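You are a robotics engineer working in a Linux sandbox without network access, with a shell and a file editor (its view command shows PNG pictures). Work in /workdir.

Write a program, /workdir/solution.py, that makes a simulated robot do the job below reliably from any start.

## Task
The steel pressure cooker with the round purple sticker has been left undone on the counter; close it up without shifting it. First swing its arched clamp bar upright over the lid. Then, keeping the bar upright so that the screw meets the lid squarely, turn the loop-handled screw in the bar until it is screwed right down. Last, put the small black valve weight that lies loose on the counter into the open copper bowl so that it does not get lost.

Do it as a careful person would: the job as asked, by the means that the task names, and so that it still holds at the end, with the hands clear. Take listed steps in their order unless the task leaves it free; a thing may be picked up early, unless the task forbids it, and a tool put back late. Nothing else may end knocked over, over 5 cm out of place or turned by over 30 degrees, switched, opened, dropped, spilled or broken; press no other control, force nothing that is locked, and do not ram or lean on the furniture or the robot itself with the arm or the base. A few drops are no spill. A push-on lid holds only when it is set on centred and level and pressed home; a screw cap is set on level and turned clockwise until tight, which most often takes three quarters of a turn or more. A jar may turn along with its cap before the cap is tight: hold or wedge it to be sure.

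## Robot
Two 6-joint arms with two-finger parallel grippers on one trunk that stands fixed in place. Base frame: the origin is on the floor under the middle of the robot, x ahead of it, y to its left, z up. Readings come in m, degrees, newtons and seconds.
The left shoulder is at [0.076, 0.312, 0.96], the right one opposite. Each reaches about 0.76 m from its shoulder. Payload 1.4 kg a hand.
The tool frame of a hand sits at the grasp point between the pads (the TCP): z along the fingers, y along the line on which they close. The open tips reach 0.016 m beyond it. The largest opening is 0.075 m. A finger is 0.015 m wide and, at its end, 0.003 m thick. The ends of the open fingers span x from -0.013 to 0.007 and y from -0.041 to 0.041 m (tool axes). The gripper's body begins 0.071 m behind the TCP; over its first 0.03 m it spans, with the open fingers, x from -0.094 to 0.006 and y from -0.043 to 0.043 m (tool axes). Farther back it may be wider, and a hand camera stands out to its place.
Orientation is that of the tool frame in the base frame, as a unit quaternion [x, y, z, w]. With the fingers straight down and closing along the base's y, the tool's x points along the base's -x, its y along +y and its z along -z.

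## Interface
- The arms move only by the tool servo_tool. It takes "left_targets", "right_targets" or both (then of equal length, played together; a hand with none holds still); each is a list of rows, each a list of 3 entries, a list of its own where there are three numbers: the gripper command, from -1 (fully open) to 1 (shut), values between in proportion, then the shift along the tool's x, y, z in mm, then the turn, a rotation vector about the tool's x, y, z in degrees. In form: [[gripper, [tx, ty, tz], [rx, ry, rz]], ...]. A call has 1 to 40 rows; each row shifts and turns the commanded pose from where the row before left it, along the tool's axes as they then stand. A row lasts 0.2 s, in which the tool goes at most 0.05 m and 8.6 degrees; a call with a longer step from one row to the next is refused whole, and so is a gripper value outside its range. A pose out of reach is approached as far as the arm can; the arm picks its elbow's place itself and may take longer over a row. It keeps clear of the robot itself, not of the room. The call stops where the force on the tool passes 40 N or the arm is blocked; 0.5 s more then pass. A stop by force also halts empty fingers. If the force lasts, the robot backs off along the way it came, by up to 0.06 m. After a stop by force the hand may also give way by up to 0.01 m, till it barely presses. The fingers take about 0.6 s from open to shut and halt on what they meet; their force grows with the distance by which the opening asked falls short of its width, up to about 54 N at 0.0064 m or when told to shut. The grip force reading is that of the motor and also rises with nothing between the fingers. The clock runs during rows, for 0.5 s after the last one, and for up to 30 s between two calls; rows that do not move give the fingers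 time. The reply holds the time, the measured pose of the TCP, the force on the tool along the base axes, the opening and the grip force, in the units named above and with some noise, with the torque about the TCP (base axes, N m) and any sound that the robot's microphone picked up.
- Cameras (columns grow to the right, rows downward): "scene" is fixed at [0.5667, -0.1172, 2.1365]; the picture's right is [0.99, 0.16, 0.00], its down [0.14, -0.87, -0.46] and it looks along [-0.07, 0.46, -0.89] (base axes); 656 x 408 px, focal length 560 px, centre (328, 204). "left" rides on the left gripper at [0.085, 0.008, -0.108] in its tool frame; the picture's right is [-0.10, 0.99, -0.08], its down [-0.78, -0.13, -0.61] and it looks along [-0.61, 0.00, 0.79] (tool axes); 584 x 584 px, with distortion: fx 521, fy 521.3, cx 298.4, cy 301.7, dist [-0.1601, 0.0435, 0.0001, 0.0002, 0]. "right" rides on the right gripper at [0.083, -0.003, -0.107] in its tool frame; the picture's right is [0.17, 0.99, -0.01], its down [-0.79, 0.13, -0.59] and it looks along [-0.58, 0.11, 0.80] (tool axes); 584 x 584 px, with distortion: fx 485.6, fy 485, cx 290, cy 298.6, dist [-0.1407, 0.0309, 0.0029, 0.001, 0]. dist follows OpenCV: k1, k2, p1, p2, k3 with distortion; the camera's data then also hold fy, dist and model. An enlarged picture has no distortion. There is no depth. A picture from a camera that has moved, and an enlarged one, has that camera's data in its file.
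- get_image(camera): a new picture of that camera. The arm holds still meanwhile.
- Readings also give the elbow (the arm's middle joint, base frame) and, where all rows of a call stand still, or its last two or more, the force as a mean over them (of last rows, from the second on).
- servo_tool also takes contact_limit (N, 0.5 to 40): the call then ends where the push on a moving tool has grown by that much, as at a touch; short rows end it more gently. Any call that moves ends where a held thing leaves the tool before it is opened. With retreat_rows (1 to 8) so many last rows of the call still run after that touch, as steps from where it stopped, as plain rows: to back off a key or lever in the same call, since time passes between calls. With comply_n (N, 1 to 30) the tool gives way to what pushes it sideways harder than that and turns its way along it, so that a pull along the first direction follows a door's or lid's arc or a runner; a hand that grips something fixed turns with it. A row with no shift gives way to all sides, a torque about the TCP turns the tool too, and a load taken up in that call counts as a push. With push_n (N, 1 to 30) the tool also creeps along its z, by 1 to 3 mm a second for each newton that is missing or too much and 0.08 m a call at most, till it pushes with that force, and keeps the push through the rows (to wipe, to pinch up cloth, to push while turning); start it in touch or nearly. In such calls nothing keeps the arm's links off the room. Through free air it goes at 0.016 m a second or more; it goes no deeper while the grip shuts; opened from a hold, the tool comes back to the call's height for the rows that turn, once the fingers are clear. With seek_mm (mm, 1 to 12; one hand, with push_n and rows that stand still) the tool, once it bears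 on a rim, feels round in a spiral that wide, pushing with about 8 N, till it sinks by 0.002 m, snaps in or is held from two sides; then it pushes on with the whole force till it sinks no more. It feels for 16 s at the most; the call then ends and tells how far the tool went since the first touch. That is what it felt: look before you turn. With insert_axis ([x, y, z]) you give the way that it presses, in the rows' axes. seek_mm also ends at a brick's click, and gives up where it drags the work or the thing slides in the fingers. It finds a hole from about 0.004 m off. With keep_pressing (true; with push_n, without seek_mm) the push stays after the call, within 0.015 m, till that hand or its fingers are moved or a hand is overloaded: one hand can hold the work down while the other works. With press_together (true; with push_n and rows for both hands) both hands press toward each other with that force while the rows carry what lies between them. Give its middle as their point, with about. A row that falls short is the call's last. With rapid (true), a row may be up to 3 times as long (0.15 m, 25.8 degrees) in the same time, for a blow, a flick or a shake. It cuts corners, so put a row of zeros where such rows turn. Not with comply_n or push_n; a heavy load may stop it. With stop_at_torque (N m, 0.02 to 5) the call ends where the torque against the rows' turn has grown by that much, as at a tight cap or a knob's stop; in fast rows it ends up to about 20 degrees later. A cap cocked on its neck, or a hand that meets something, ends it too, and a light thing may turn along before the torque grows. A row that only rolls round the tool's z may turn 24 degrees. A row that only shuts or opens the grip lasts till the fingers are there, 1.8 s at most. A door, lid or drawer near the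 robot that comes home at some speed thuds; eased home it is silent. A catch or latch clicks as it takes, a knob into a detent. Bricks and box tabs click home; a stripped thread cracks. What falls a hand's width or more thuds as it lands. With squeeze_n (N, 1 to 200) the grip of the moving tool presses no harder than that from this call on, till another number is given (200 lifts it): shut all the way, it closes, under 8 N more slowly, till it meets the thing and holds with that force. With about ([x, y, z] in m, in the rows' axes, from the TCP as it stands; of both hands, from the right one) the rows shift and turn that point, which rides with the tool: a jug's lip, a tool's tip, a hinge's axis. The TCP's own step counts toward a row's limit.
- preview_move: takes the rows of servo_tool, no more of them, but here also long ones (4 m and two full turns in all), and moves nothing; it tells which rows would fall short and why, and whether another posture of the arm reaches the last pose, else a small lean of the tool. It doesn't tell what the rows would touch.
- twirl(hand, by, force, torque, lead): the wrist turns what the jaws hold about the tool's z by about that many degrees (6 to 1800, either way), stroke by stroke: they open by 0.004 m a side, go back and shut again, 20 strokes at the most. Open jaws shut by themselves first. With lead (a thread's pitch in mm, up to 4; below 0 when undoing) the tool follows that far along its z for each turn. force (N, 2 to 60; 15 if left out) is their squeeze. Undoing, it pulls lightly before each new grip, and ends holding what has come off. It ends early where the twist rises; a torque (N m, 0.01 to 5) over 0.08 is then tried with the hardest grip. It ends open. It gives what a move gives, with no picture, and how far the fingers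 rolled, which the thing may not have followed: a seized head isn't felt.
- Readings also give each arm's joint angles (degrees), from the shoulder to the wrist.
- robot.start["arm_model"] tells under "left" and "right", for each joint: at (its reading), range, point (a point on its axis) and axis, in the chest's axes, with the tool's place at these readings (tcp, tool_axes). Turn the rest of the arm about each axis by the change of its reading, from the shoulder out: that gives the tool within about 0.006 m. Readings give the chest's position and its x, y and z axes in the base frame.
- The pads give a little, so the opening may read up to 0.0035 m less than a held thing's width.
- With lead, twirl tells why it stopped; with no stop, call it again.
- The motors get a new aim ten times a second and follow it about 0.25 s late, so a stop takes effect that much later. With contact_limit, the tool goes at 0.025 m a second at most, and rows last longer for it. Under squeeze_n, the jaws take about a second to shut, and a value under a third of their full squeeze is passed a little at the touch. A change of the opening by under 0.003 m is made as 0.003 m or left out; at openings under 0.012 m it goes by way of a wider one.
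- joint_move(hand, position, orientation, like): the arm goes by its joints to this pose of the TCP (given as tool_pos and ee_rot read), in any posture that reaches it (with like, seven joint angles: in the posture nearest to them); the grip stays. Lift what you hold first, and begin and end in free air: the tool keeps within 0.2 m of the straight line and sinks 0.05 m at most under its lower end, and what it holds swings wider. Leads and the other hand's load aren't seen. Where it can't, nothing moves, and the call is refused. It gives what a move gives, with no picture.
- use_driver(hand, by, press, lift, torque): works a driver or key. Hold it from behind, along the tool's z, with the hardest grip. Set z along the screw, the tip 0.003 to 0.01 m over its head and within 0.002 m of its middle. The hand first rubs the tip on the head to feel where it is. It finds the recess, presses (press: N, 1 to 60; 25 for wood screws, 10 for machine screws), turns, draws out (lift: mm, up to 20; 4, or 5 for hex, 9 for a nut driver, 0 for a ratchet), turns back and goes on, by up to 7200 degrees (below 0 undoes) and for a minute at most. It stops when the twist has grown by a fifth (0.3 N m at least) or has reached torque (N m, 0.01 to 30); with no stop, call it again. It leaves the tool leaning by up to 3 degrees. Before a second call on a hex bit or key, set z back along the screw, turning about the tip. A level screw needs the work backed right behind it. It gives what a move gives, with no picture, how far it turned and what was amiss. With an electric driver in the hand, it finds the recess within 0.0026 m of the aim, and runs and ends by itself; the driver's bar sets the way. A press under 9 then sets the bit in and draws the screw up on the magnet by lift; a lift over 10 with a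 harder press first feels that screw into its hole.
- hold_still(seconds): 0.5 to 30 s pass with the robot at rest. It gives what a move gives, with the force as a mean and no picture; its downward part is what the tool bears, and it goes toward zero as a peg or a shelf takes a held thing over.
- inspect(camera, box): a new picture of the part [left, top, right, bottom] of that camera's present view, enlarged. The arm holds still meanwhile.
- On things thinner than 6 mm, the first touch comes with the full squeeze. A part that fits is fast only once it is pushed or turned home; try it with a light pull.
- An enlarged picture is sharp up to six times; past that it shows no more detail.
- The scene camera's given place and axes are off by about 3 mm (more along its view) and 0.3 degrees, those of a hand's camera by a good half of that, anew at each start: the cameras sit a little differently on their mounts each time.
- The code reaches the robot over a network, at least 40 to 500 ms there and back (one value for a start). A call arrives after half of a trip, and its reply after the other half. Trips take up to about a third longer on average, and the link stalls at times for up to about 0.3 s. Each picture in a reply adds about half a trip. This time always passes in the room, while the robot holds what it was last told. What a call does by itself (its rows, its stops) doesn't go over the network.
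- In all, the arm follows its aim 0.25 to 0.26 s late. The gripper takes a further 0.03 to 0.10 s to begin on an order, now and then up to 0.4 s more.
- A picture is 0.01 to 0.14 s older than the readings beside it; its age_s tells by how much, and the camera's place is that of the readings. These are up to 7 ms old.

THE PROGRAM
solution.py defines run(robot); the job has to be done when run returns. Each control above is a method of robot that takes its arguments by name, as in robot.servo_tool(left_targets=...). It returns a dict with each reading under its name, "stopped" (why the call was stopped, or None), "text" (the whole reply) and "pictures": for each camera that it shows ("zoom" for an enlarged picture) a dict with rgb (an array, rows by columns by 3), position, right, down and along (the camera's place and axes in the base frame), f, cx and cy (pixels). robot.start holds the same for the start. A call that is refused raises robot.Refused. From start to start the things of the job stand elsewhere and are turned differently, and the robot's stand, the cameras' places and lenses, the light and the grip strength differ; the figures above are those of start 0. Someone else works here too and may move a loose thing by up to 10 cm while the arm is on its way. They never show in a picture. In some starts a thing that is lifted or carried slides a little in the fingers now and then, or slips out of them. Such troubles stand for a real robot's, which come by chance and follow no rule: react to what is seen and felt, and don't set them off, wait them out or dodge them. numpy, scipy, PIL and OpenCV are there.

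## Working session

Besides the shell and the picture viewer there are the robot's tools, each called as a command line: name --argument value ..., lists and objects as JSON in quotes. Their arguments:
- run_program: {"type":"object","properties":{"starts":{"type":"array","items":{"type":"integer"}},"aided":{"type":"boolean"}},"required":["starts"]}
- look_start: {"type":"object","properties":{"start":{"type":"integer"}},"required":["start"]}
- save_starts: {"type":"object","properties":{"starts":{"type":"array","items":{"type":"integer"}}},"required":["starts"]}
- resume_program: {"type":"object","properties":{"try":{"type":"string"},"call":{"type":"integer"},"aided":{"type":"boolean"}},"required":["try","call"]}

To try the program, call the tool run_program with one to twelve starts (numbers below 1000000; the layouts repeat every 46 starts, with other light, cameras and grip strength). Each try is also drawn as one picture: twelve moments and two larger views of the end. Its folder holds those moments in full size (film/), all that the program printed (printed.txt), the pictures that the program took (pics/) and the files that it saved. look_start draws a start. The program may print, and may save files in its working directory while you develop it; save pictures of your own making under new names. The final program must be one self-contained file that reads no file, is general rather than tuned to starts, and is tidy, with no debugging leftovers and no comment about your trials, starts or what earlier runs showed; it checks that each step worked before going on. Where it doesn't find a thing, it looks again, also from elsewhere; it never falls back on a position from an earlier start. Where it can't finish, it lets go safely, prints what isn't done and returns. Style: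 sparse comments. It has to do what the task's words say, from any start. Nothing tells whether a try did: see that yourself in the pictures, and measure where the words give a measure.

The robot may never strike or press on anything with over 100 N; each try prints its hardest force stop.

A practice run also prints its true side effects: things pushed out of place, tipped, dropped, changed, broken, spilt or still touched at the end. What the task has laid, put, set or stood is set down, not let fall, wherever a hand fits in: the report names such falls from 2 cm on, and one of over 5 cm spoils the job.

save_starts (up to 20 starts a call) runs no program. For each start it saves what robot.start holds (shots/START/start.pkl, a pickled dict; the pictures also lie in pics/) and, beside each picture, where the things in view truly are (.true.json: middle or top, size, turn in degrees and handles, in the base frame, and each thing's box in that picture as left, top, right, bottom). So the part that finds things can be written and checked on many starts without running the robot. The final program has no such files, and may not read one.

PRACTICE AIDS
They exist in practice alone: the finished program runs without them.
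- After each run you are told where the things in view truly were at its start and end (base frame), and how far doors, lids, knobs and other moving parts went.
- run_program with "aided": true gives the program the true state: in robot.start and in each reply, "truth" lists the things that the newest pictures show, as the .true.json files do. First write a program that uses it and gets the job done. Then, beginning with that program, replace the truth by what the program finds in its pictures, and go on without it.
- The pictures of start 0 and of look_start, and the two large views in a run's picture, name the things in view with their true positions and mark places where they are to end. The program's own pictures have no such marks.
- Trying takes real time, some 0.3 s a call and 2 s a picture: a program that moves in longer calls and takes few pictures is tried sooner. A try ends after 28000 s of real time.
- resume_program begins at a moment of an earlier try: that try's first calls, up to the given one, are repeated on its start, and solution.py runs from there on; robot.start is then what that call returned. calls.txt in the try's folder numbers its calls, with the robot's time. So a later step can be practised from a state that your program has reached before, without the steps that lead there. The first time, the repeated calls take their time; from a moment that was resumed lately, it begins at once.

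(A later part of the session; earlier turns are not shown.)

run_program --starts '[1014,1023,1024,1025,1026,1027,1028,1029,1030,1031,1032,1033]'

```text
start 1014: the program ran to its end; ended at 423 s after 260 calls; force stops 0; side effects: none; picture: runs/031_start1014/film.png
truly, at the start (base frame, m): yoke of the sixth steel pressure cooker from the l middle [0.618, -0.019, 0.979], turned to 70.0 degrees (shut 0.0, open 70.0); clamp screw of the sixth steel pressure cooker fro middle [0.556, -0.058, 1.006], turned to 1023.1 degrees (shut 0.0, open 1080.0); pressure cooker valve weight middle [0.741, 0.152, 0.87], turned -169.0 degrees; copper weighing bowl middle [0.802, 0.301, 0.885], turned 130.0 degrees; clamp spindle of the sixth steel pressure cooker f middle [0.596, -0.033, 0.989], slid to 0.0137 (shut 0.0, open 0.016); steel pressure cooker middle [0.688, 0.024, 0.928], turned -58.0 degrees; pressure cooker lid middle [0.688, 0.024, 1.014], turned -58.0 degrees; left stock cupboard door middle [0.533, 0.212, 0.486], turned to 0.0 degrees (shut 0.0, open 108.0); gift card middle [0.531, 0.711, 0.861], turned -4.0 degrees; coin middle [0.717, 0.599, 0.862], turned -84.0 degrees; right stock cupboard door middle [0.576, -0.217, 0.486], turned to 0.0 degrees (shut 0.0, open 108.0)
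truly, at the end (base frame, m): yoke of the sixth steel pressure cooker from the l middle [0.686, 0.027, 1.036], turned to 0.0 degrees (shut 0.0, open 70.0); clamp screw of the sixth steel pressure cooker fro middle [0.686, 0.027, 1.101], turned to -0.0 degrees (shut 0.0, open 1080.0); pressure cooker valve weight middle [0.811, 0.332, 0.872], turned 60.0 degrees; copper weighing bowl middle [0.802, 0.302, 0.885], turned 130.0 degrees
truly, parts that move: yoke of the sixth steel pressure cooker from the l turns from 0 (shut) to 70 (open) degrees: 70 at the start, -0 to 70 on the way, 0 at the end; clamp screw of the sixth steel pressure cooker fro turns from 0 (shut) to 1080 (open) degrees: 1023.1 at the start, -0 to 1023.1 on the way, -0 at the end; clamp spindle of the sixth steel pressure cooker f slides from 0 (shut) to 16 (open) mm: 13.7 at the start, -0 to 13.7 on the way, -0 at the end; left stock cupboard door turns from 0 (shut) to 108 (open) degrees: 0 at the start, 0 to 0 on the way, 0 at the end; right stock cupboard door turns from 0 (shut) to 108 (open) degrees: 0 at the start, 0 to 0 on the way, 0 at the end; shop scale tare button slides from 0 (shut) to 2 (open) mm: -0 at the start, -0 to -0 on the way, -0 at the end; card reader enter key slides from 0 (shut) to 2 (open) mm: -0 at the start, -0 to -0 on the way, -0 at the end; card reader five key slides from 0 (shut) to 2 (open) mm: -0 at the start, -0 to -0 on the way, -0 at the end
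Done: the cooker is closed and the valve weight is in the bowl.

start 1023: the program ran to its end; ended at 366 s after 235 calls; force stops 0; side effects: none; picture: runs/031_start1023/film.png
truly, at the start (base frame, m): yoke of the sixth steel pressure cooker from the l middle [0.502, 0.433, 1.084], turned to 70.0 degrees (shut 0.0, open 70.0); clamp screw of the sixth steel pressure cooker fro middle [0.507, 0.353, 1.113], turned to 1023.1 degrees (shut 0.0, open 1080.0); pressure cooker valve weight middle [0.333, 0.55, 0.964], turned -159.0 degrees; copper weighing bowl middle [0.41, 0.752, 0.98], turned -14.0 degrees; clamp spindle of the sixth steel pressure cooker f middle [0.504, 0.404, 1.094], slid to 0.015 (shut 0.0, open 0.017); steel pressure cooker middle [0.495, 0.522, 1.028], turned 4.0 degrees; pressure cooker lid middle [0.495, 0.522, 1.123], turned 4.0 degrees
truly, at the end (base frame, m): yoke of the sixth steel pressure cooker from the l middle [0.494, 0.52, 1.147], turned to 0.0 degrees (shut 0.0, open 70.0); clamp screw of the sixth steel pressure cooker fro middle [0.494, 0.52, 1.217], turned to -0.0 degrees (shut 0.0, open 1080.0); pressure cooker valve weight middle [0.407, 0.755, 0.966], turned -147.0 degrees; copper weighing bowl middle [0.405, 0.749, 0.98], turned -11.0 degrees; pressure cooker lid middle [0.494, 0.52, 1.123], turned 4.0 degrees; steel pressure cooker middle [0.494, 0.52, 1.028], turned 4.0 degrees
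truly, parts that move: yoke of the sixth steel pressure cooker from the l turns from 0 (shut) to 70 (open) degrees: 70 at the start, -0 to 70 on the way, 0 at the end; clamp screw of the sixth steel pressure cooker fro turns from 0 (shut) to 1080 (open) degrees: 1023.1 at the start, -0 to 1023.1 on the way, -0 at the end; clamp spindle of the sixth steel pressure cooker f slides from 0 (shut) to 17 (open) mm: 15 at the start, -0 to 15 on the way, -0 at the end; shop scale tare button slides from 0 (shut) to 2 (open) mm: -0 at the start, -0 to -0 on the way, -0 at the end
Trouble: the weight is not where it was
Done: the cooker is closed and the valve weight is in the bowl.

start 1024: the program ran to its end; ended at 373 s after 226 calls; force stops 0; side effects: none; picture: runs/031_start1024/film.png
truly, at the start (base frame, m): yoke of the sixth steel pressure cooker from the l middle [0.648, -0.064, 0.96], turned to 70.0 degrees (shut 0.0, open 70.0); clamp screw of the sixth steel pressure cooker fro middle [0.595, -0.111, 0.986], turned to 1023.1 degrees (shut 0.0, open 1080.0); pressure cooker valve weight middle [0.611, 0.133, 0.854], turned 17.0 degrees; copper weighing bowl middle [0.809, 0.255, 0.869], turned -155.0 degrees; clamp spindle of the sixth steel pressure cooker f middle [0.629, -0.081, 0.969], slid to 0.0132 (shut 0.0, open 0.015); steel pressure cooker middle [0.707, -0.012, 0.911], turned -49.0 degrees; right stock cupboard door middle [0.569, -0.247, 0.483], turned to 0.0 degrees (shut 0.0, open 108.0); pressure cooker lid middle [0.707, -0.012, 0.994], turned -49.0 degrees
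truly, at the end (base frame, m): yoke of the sixth steel pressure cooker from the l middle [0.705, -0.013, 1.015], turned to 0.0 degrees (shut 0.0, open 70.0); clamp screw of the sixth steel pressure cooker fro middle [0.705, -0.013, 1.078], turned to 0.0 degrees (shut 0.0, open 1080.0); pressure cooker valve weight middle [0.786, 0.256, 0.856], turned 29.0 degrees; copper weighing bowl middle [0.804, 0.257, 0.869], turned -157.0 degrees
truly, parts that move: yoke of the sixth steel pressure cooker from the l turns from 0 (shut) to 70 (open) degrees: 70 at the start, -0 to 70 on the way, 0 at the end; clamp screw of the sixth steel pressure cooker fro turns from 0 (shut) to 1080 (open) degrees: 1023.1 at the start, -0 to 1023.1 on the way, 0 at the end; clamp spindle of the sixth steel pressure cooker f slides from 0 (shut) to 15 (open) mm: 13.2 at the start, -0 to 13.2 on the way, -0 at the end; right stock cupboard door turns from 0 (shut) to 108 (open) degrees: 0 at the start, 0 to 0 on the way, 0 at the end; counter kettle bail turns from 0 (shut) to 70 (open) degrees: -0 at the start, -0 to -0 on the way, -0 at the end; shop scale tare button slides from 0 (shut) to 2 (open) mm: -0 at the start, -0 to -0 on the way, -0 at the end; left stock cupboard door turns from 0 (shut) to 108 (open) degrees: 0 at the start, 0 to 0 on the way, 0 at the end; card reader enter key slides from 0 (shut) to 2 (open) mm: -0 at the start, -0 to -0 on the way, -0 at the end
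Done: the cooker is closed and the valve weight is in the bowl.

start 1025: the program ran to its end; ended at 368 s after 241 calls; force stops 0; side effects: pressure cooker valve weight was let fall 3 cm into its place; picture: runs/031_start1025/film.png
truly, at the start (base frame, m): yoke of the sixth steel pressure cooker from the l middle [0.617, 0.003, 1.076], turned to 70.0 degrees (shut 0.0, open 70.0); clamp screw of the sixth steel pressure cooker fro middle [0.544, 0.04, 1.106], turned to 1023.1 degrees (shut 0.0, open 1080.0); pressure cooker valve weight middle [0.675, 0.193, 0.955], turned 34.0 degrees; copper weighing bowl middle [0.766, 0.351, 0.972], turned -43.0 degrees; right stock cupboard door middle [0.557, -0.304, 0.532], turned to 0.0 degrees (shut 0.0, open 108.0); steel pressure cooker middle [0.697, -0.037, 1.02], turned -117.0 degrees; clamp spindle of the sixth steel pressure cooker f middle [0.591, 0.016, 1.087], slid to 0.0151 (shut 0.0, open 0.018); left stock cupboard door middle [0.509, 0.17, 0.532], turned to 0.0 degrees (shut 0.0, open 108.0)
truly, at the end (base frame, m): yoke of the sixth steel pressure cooker from the l middle [0.699, -0.038, 1.139], turned to 0.0 degrees (shut 0.0, open 70.0); clamp screw of the sixth steel pressure cooker fro middle [0.699, -0.038, 1.21], turned to 0.0 degrees (shut 0.0, open 1080.0); pressure cooker valve weight middle [0.796, 0.369, 0.957], turned 174.0 degrees; copper weighing bowl middle [0.764, 0.352, 0.972], turned -42.0 degrees
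truly, parts that move: yoke of the sixth steel pressure cooker from the l turns from 0 (shut) to 70 (open) degrees: 70 at the start, 0 to 70 on the way, 0 at the end; clamp screw of the sixth steel pressure cooker fro turns from 0 (shut) to 1080 (open) degrees: 1023.1 at the start, -0 to 1026.3 on the way, 0 at the end; right stock cupboard door turns from 0 (shut) to 108 (open) degrees: 0 at the start, 0 to 0 on the way, 0 at the end; clamp spindle of the sixth steel pressure cooker f slides from 0 (shut) to 18 (open) mm: 15.1 at the start, 0 to 15.1 on the way, -0 at the end; left stock cupboard door turns from 0 (shut) to 108 (open) degrees: 0 at the start, 0 to 0 on the way, 0 at the end; shop scale tare button slides from 0 (shut) to 2 (open) mm: -0 at the start, -0 to -0 on the way, -0 at the end; card reader enter key slides from 0 (shut) to 2 (open) mm: -0 at the start, -0 to -0 on the way, -0 at the end; card reader five key slides from 0 (shut) to 2 (open) mm: -0 at the start, -0 to -0 on the way, -0 at the end
Done: the cooker is closed and the valve weight is in the bowl.

start 1026: the program ran to its end; ended at 389 s after 235 calls; force stops 0; side effects: none; picture: runs/031_start1026/film.png
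truly, at the start (base frame, m): yoke of the sixth steel pressure cooker from the l middle [0.613, 0.019, 0.955], turned to 70.0 degrees (shut 0.0, open 70.0); clamp screw of the sixth steel pressure cooker fro middle [0.543, 0.034, 0.981], turned to 1023.1 degrees (shut 0.0, open 1080.0); pressure cooker valve weight middle [0.556, 0.141, 0.848], turned -124.0 degrees; copper weighing bowl middle [0.792, 0.186, 0.862], turned -56.0 degrees; clamp spindle of the sixth steel pressure cooker f middle [0.588, 0.024, 0.964], slid to 0.0133 (shut 0.0, open 0.015); steel pressure cooker middle [0.691, 0.001, 0.905], turned -102.0 degrees; gift card middle [0.608, 0.668, 0.839], turned -11.0 degrees; pressure cooker lid middle [0.691, 0.001, 0.989], turned -102.0 degrees; right stock cupboard door middle [0.543, -0.236, 0.473], turned to 0.0 degrees (shut 0.0, open 108.0); coin middle [0.774, 0.538, 0.84], turned -91.0 degrees
truly, at the end (base frame, m): yoke of the sixth steel pressure cooker from the l middle [0.695, 0.003, 1.01], turned to 0.0 degrees (shut 0.0, open 70.0); clamp screw of the sixth steel pressure cooker fro middle [0.695, 0.003, 1.073], turned to 0.0 degrees (shut 0.0, open 1080.0); pressure cooker valve weight middle [0.806, 0.195, 0.85], turned -28.0 degrees; copper weighing bowl middle [0.791, 0.187, 0.862], turned -57.0 degrees
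truly, parts that move: yoke of the sixth steel pressure cooker from the l turns from 0 (shut) to 70 (open) degrees: 70 at the start, 0 to 70 on the way, 0 at the end; clamp screw of the sixth steel pressure cooker fro turns from 0 (shut) to 1080 (open) degrees: 1023.1 at the start, -0 to 1024.1 on the way, 0 at the end; clamp spindle of the sixth steel pressure cooker f slides from 0 (shut) to 15 (open) mm: 13.3 at the start, -0 to 13.4 on the way, -0 at the end; right stock cupboard door turns from 0 (shut) to 108 (open) degrees: 0 at the start, 0 to 0 on the way, 0 at the end; counter kettle bail turns from 0 (shut) to 70 (open) degrees: 0 at the start, 0 to 0 on the way, 0 at the end; shop scale tare button slides from 0 (shut) to 2 (open) mm: -0 at the start, -0 to -0 on the way, -0 at the end; left stock cupboard door turns from 0 (shut) to 108 (open) degrees: 0 at the start, 0 to 0 on the way, 0 at the end
Done: the cooker is closed and the valve weight is in the bowl.

start 1027: the program ran to its end; ended at 400 s after 238 calls; force stops 0; side effects: none; picture: runs/031_start1027/film.png
truly, at the start (base frame, m): yoke of the sixth steel pressure cooker from the l middle [0.665, 0.251, 1.107], turned to 70.0 degrees (shut 0.0, open 70.0); clamp screw of the sixth steel pressure cooker fro middle [0.62, 0.183, 1.137], turned to 1023.1 degrees (shut 0.0, open 1080.0); pressure cooker valve weight middle [0.506, 0.424, 0.985], turned 149.0 degrees; copper weighing bowl middle [0.643, 0.548, 1.001], turned 156.0 degrees; left stock cupboard door middle [0.439, 0.35, 0.557], turned to 0.0 degrees (shut 0.0, open 108.0); clamp spindle of the sixth steel pressure cooker f middle [0.649, 0.227, 1.117], slid to 0.0152 (shut 0.0, open 0.018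)
truly, at the end (base frame, m): yoke of the sixth steel pressure cooker from the l middle [0.714, 0.325, 1.171], turned to 0.0 degrees (shut 0.0, open 70.0); clamp screw of the sixth steel pressure cooker fro middle [0.714, 0.325, 1.242], turned to 0.0 degrees (shut 0.0, open 1080.0); pressure cooker valve weight middle [0.653, 0.556, 0.987], turned 156.0 degrees; copper weighing bowl middle [0.643, 0.548, 1.001], turned 156.0 degrees
truly, parts that move: yoke of the sixth steel pressure cooker from the l turns from 0 (shut) to 70 (open) degrees: 70 at the start, -0 to 70 on the way, 0 at the end; clamp screw of the sixth steel pressure cooker fro turns from 0 (shut) to 1080 (open) degrees: 1023.1 at the start, -0 to 1023.1 on the way, 0 at the end; left stock cupboard door turns from 0 (shut) to 108 (open) degrees: 0 at the start, 0 to 0 on the way, 0 at the end; clamp spindle of the sixth steel pressure cooker f slides from 0 (shut) to 18 (open) mm: 15.2 at the start, -0 to 15.2 on the way, -0 at the end
Done: the cooker is closed and the valve weight is in the bowl.

start 1028: the program ran to its end; ended at 360 s after 237 calls; force stops 0; side effects: pressure cooker valve weight was let fall 3 cm into its place; picture: runs/031_start1028/film.png
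truly, at the start (base frame, m): yoke of the sixth steel pressure cooker from the l middle [0.532, -0.193, 1.096], turned to 70.0 degrees (shut 0.0, open 70.0); clamp screw of the sixth steel pressure cooker fro middle [0.45, -0.191, 1.126], turned to 1023.1 degrees (shut 0.0, open 1080.0); pressure cooker valve weight middle [0.53, 0.103, 0.974], turned -110.0 degrees; copper weighing bowl middle [0.786, 0.104, 0.99], turned -45.0 degrees; clamp spindle of the sixth steel pressure cooker f middle [0.503, -0.192, 1.107], slid to 0.0153 (shut 0.0, open 0.018); gift card middle [0.595, 0.589, 0.964], turned -17.0 degrees
truly, at the end (base frame, m): yoke of the sixth steel pressure cooker from the l middle [0.624, -0.195, 1.161], turned to 0.0 degrees (shut 0.0, open 70.0); clamp screw of the sixth steel pressure cooker fro middle [0.624, -0.195, 1.233], turned to -0.0 degrees (shut 0.0, open 1080.0); pressure cooker valve weight middle [0.775, 0.117, 0.975], turned -36.0 degrees; copper weighing bowl middle [0.784, 0.103, 0.99], turned -43.0 degrees; pressure cooker lid middle [0.624, -0.195, 1.136], turned -91.0 degrees; clamp spindle of the sixth steel pressure cooker f middle [0.624, -0.195, 1.176], slid to -0.0 (shut 0.0, open 0.018); steel pressure cooker middle [0.624, -0.195, 1.039], turned -91.0 degrees
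truly, parts that move: yoke of the sixth steel pressure cooker from the l turns from 0 (shut) to 70 (open) degrees: 70 at the start, -0 to 70 on the way, 0 at the end; clamp screw of the sixth steel pressure cooker fro turns from 0 (shut) to 1080 (open) degrees: 1023.1 at the start, -0 to 1023.1 on the way, -0 at the end; clamp spindle of the sixth steel pressure cooker f slides from 0 (shut) to 18 (open) mm: 15.3 at the start, 0 to 15.3 on the way, -0 at the end; shop scale tare button slides from 0 (shut) to 2 (open) mm: -0 at the start, -0 to -0 on the way, -0 at the end; card reader enter key slides from 0 (shut) to 2 (open) mm: -0 at the start, -0 to -0 on the way, -0 at the end; card reader five key slides from 0 (shut) to 2 (open) mm: -0 at the start, -0 to -0 on the way, -0 at the end; card reader cancel key slides from 0 (shut) to 2 (open) mm: -0 at the start, -0 to -0 on the way, -0 at the end
Done: the cooker is closed and the valve weight is in the bowl.

start 1029: the program ran to its end; ended at 352 s after 240 calls; force stops 0; side effects: pressure cooker valve weight was let fall 3 cm into its place; picture: runs/031_start1029/film.png
truly, at the start (base frame, m): yoke of the sixth steel pressure cooker from the l middle [0.597, -0.068, 0.954], turned to 70.0 degrees (shut 0.0, open 70.0); clamp screw of the sixth steel pressure cooker fro middle [0.528, -0.049, 0.98], turned to 1023.1 degrees (shut 0.0, open 1080.0); pressure cooker valve weight middle [0.693, 0.063, 0.848], turned -151.0 degrees; copper weighing bowl middle [0.803, 0.155, 0.862], turned -43.0 degrees; clamp spindle of the sixth steel pressure cooker f middle [0.572, -0.061, 0.963], slid to 0.0133 (shut 0.0, open 0.015); steel pressure cooker middle [0.673, -0.088,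 0.904], turned -105.0 degrees; pressure cooker lid middle [0.673, -0.088, 0.988], turned -105.0 degrees; right stock cupboard door middle [0.518, -0.296, 0.475], turned to 0.0 degrees (shut 0.0, open 108.0); ink pad middle [0.83, -0.405, 0.846], turned -93.0 degrees
truly, at the end (base frame, m): yoke of the sixth steel pressure cooker from the l middle [0.676, -0.087, 1.01], turned to 0.0 degrees (shut 0.0, open 70.0); clamp screw of the sixth steel pressure cooker fro middle [0.676, -0.087, 1.072], turned to 0.0 degrees (shut 0.0, open 1080.0); pressure cooker valve weight middle [0.813, 0.127, 0.849], turned -170.0 degrees; copper weighing bowl middle [0.803, 0.155, 0.862], turned -43.0 degrees
truly, parts that move: yoke of the sixth steel pressure cooker from the l turns from 0 (shut) to 70 (open) degrees: 70 at the start, -0 to 70 on the way, 0 at the end; clamp screw of the sixth steel pressure cooker fro turns from 0 (shut) to 1080 (open) degrees: 1023.1 at the start, -0 to 1023.2 on the way, 0 at the end; clamp spindle of the sixth steel pressure cooker f slides from 0 (shut) to 15 (open) mm: 13.3 at the start, 0 to 13.3 on the way, -0 at the end; right stock cupboard door turns from 0 (shut) to 108 (open) degrees: 0 at the start, 0 to 0 on the way, 0 at the end; counter kettle bail turns from 0 (shut) to 70 (open) degrees: -0 at the start, -0 to -0 on the way, -0 at the end; shop scale tare button slides from 0 (shut) to 2 (open) mm: -0 at the start, -0 to -0 on the way, -0 at the end
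Done: the cooker is closed and the valve weight is in the bowl.

start 1030: the program ran to its end; ended at 361 s after 219 calls; force stops 0; side effects: none; picture: runs/031_start1030/film.png
truly, at the start (base frame, m): yoke of the sixth steel pressure cooker from the l middle [0.58, -0.083, 0.958], turned to 70.0 degrees (shut 0.0, open 70.0); clamp screw of the sixth steel pressure cooker fro middle [0.521, -0.124, 0.985], turned to 1023.1 degrees (shut 0.0, open 1080.0); pressure cooker valve weight middle [0.605, 0.178, 0.851], turned -61.0 degrees; copper weighing bowl middle [0.764, 0.245, 0.866], turned -144.0 degrees; clamp spindle of the sixth steel pressure cooker f middle [0.56, -0.098, 0.968], slid to 0.0134 (shut 0.0, open 0.016); steel pressure cooker middle [0.646, -0.038, 0.908], turned -55.0 degrees; pressure cooker lid middle [0.646, -0.038, 0.993], turned -55.0 degrees; coin middle [0.719, 0.533, 0.844], turned -86.0 degrees; right stock cupboard door middle [0.524, -0.268, 0.476], turned to 0.0 degrees (shut 0.0, open 108.0); ink pad middle [0.85, -0.334, 0.85], turned -86.0 degrees; left stock cupboard door middle [0.492, 0.152, 0.476], turned to 0.0 degrees (shut 0.0, open 108.0)
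truly, at the end (base frame, m): yoke of the sixth steel pressure cooker from the l middle [0.645, -0.038, 1.014], turned to 0.0 degrees (shut 0.0, open 70.0); clamp screw of the sixth steel pressure cooker fro middle [0.645, -0.038, 1.077], turned to -0.0 degrees (shut 0.0, open 1080.0); pressure cooker valve weight middle [0.768, 0.246, 0.853], turned -52.0 degrees; copper weighing bowl middle [0.762, 0.246, 0.866], turned -144.0 degrees
truly, parts that move: yoke of the sixth steel pressure cooker from the l turns from 0 (shut) to 70 (open) degrees: 70 at the start, -0 to 70 on the way, 0 at the end; clamp screw of the sixth steel pressure cooker fro turns from 0 (shut) to 1080 (open) degrees: 1023.1 at the start, -0 to 1023.1 on the way, -0 at the end; clamp spindle of the sixth steel pressure cooker f slides from 0 (shut) to 16 (open) mm: 13.4 at the start, -0 to 13.4 on the way, -0 at the end; right stock cupboard door turns from 0 (shut) to 108 (open) degrees: 0 at the start, 0 to 0 on the way, 0 at the end; left stock cupboard door turns from 0 (shut) to 108 (open) degrees: 0 at the start, 0 to 0 on the way, 0 at the end; counter kettle bail turns from 0 (shut) to 70 (open) degrees: 0 at the start, 0 to 0 on the way, 0 at the end; shop scale tare button slides from 0 (shut) to 2 (open) mm: -0 at the start, -0 to -0 on the way, -0 at the end
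Done: the cooker is closed and the valve weight is in the bowl.

start 1031: the program ran to its end; ended at 464 s after 273 calls; force stops 0; side effects: pressure cooker valve weight was let fall 2 cm into its place; picture: runs/031_start1031/film.png
truly, at the start (base frame, m): yoke of the sixth steel pressure cooker from the l middle [0.595, -0.06, 1.059], turned to 70.0 degrees (shut 0.0, open 70.0); clamp screw of the sixth steel pressure cooker fro middle [0.517, -0.063, 1.088], turned to 1023.1 degrees (shut 0.0, open 1080.0); pressure cooker valve weight middle [0.753, 0.107, 0.943], turned 4.0 degrees; copper weighing bowl middle [0.778, 0.231, 0.958], turned -132.0 degrees; clamp spindle of the sixth steel pressure cooker f middle [0.567, -0.061, 1.07], slid to 0.0146 (shut 0.0, open 0.017); right stock cupboard door middle [0.54, -0.315, 0.533], turned to 0.0 degrees (shut 0.0, open 108.0); gift card middle [0.506, 0.676, 0.933], turned -5.0 degrees; left stock cupboard door middle [0.5, 0.144, 0.533], turned to 0.0 degrees (shut 0.0, open 108.0)
truly, at the end (base frame, m): yoke of the sixth steel pressure cooker from the l middle [0.686, -0.053, 1.121], turned to 0.0 degrees (shut 0.0, open 70.0); clamp screw of the sixth steel pressure cooker fro middle [0.686, -0.053, 1.189], turned to -0.0 degrees (shut 0.0, open 1080.0); pressure cooker valve weight middle [0.804, 0.253, 0.945], turned -133.0 degrees; copper weighing bowl middle [0.777, 0.232, 0.959], turned -134.0 degrees; clamp spindle of the sixth steel pressure cooker f middle [0.686, -0.053, 1.135], slid to -0.0 (shut 0.0, open 0.017)
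truly, parts that move: yoke of the sixth steel pressure cooker from the l turns from 0 (shut) to 70 (open) degrees: 70 at the start, -0 to 70 on the way, 0 at the end; clamp screw of the sixth steel pressure cooker fro turns from 0 (shut) to 1080 (open) degrees: 1023.1 at the start, -0 to 1023.1 on the way, -0 at the end; clamp spindle of the sixth steel pressure cooker f slides from 0 (shut) to 17 (open) mm: 14.6 at the start, 0 to 14.6 on the way, -0 at the end; right stock cupboard door turns from 0 (shut) to 108 (open) degrees: 0 at the start, 0 to 0 on the way, 0 at the end; left stock cupboard door turns from 0 (shut) to 108 (open) degrees: 0 at the start, 0 to 0 on the way, 0 at the end; counter kettle bail turns from 0 (shut) to 70 (open) degrees: -0 at the start, -0 to -0 on the way, -0 at the end; shop scale tare button slides from 0 (shut) to 2 (open) mm: -0 at the start, -0 to -0 on the way, -0 at the end; card reader enter key slides from 0 (shut) to 2 (open) mm: -0 at the start, -0 to -0 on the way, -0 at the end
Done: the cooker is closed and the valve weight is in the bowl.

start 1032: the program ran to its end; ended at 412 s after 246 calls; force stops 0; side effects: none; picture: runs/031_start1032/film.png
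truly, at the start (base frame, m): yoke of the sixth steel pressure cooker from the l middle [0.479, 0.237, 1.096], turned to 70.0 degrees (shut 0.0, open 70.0); clamp screw of the sixth steel pressure cooker fro middle [0.422, 0.179, 1.126], turned to 1023.1 degrees (shut 0.0, open 1080.0); pressure cooker valve weight middle [0.52, 0.438, 0.974], turned 50.0 degrees; copper weighing bowl middle [0.729, 0.436, 0.99], turned 21.0 degrees; clamp spindle of the sixth steel pressure cooker f middle [0.459, 0.217, 1.106], slid to 0.0152 (shut 0.0, open 0.018); steel pressure cooker middle [0.544, 0.302, 1.039], turned -45.0 degrees; pressure cooker lid middle [0.544, 0.302, 1.135], turned -45.0 degrees
truly, at the end (base frame, m): yoke of the sixth steel pressure cooker from the l middle [0.542, 0.301, 1.16], turned to 0.0 degrees (shut 0.0, open 70.0); clamp screw of the sixth steel pressure cooker fro middle [0.542, 0.301, 1.232], turned to -0.0 degrees (shut 0.0, open 1080.0); pressure cooker valve weight middle [0.759, 0.424, 0.976], turned 124.0 degrees; copper weighing bowl middle [0.728, 0.437, 0.99], turned 22.0 degrees; clamp spindle of the sixth steel pressure cooker f middle [0.542, 0.301, 1.175], slid to -0.0 (shut 0.0, open 0.018); pressure cooker lid middle [0.542, 0.301, 1.135], turned -45.0 degrees; steel pressure cooker middle [0.542, 0.301, 1.039], turned -45.0 degrees
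truly, parts that move: yoke of the sixth steel pressure cooker from the l turns from 0 (shut) to 70 (open) degrees: 70 at the start, -0 to 70 on the way, 0 at the end; clamp screw of the sixth steel pressure cooker fro turns from 0 (shut) to 1080 (open) degrees: 1023.1 at the start, -0 to 1023.1 on the way, -0 at the end; clamp spindle of the sixth steel pressure cooker f slides from 0 (shut) to 18 (open) mm: 15.2 at the start, 0 to 15.2 on the way, -0 at the end; shop scale tare button slides from 0 (shut) to 2 (open) mm: -0 at the start, -0 to -0 on the way, -0 at the end
Done: the cooker is closed and the valve weight is in the bowl.

start 1033: the program ran to its end; ended at 465 s after 237 calls; force stops 0; side effects: pressure cooker valve weight was let fall 3 cm into its place; picture: runs/031_start1033/film.png
truly, at the start (base frame, m): yoke of the sixth steel pressure cooker from the l middle [0.609, -0.028, 0.981], turned to 70.0 degrees (shut 0.0, open 70.0); clamp screw of the sixth steel pressure cooker fro middle [0.536, -0.025, 1.008], turned to 1023.1 degrees (shut 0.0, open 1080.0); pressure cooker valve weight middle [0.598, 0.139, 0.872], turned -141.0 degrees; copper weighing bowl middle [0.792, 0.221, 0.887], turned 17.0 degrees; clamp spindle of the sixth steel pressure cooker f middle [0.583, -0.027, 0.991], slid to 0.0137 (shut 0.0, open 0.016); steel pressure cooker middle [0.691, -0.032, 0.93], turned -93.0 degrees; pressure cooker lid middle [0.691, -0.032, 1.016], turned -93.0 degrees; right stock cupboard door middle [0.543, -0.266, 0.488], turned to 0.0 degrees (shut 0.0, open 108.0)
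truly, at the end (base frame, m): yoke of the sixth steel pressure cooker from the l middle [0.692, -0.032, 1.038], turned to 0.0 degrees (shut 0.0, open 70.0); clamp screw of the sixth steel pressure cooker fro middle [0.692, -0.032, 1.103], turned to 0.0 degrees (shut 0.0, open 1080.0); pressure cooker valve weight middle [0.823, 0.221, 0.874], turned -67.0 degrees; copper weighing bowl middle [0.791, 0.221, 0.887], turned 17.0 degrees
truly, parts that move: yoke of the sixth steel pressure cooker from the l turns from 0 (shut) to 70 (open) degrees: 70 at the start, -0 to 70 on the way, 0 at the end; clamp screw of the sixth steel pressure cooker fro turns from 0 (shut) to 1080 (open) degrees: 1023.1 at the start, -0 to 1023.3 on the way, 0 at the end; clamp spindle of the sixth steel pressure cooker f slides from 0 (shut) to 16 (open) mm: 13.7 at the start, -0 to 13.7 on the way, -0 at the end; right stock cupboard door turns from 0 (shut) to 108 (open) degrees: 0 at the start, 0 to 0 on the way, 0 at the end; shop scale tare button slides from 0 (shut) to 2 (open) mm: -0 at the start, -0 to -0 on the way, -0 at the end; card reader enter key slides from 0 (shut) to 2 (open) mm: -0 at the start, -0 to -0 on the way, -0 at the end; card reader five key slides from 0 (shut) to 2 (open) mm: -0 at the start, -0 to -0 on the way, -0 at the end; card reader cancel key slides from 0 (shut) to 2 (open) mm: -0 at the start, -0 to -0 on the way, -0 at the end
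Done: the cooker is closed and the valve weight is in the bowl.
```

```bash
cd /workdir; cp -r dev/src tmp/src_031; cp solution.py tmp/solution_031.py
```

```text
(no output)
```

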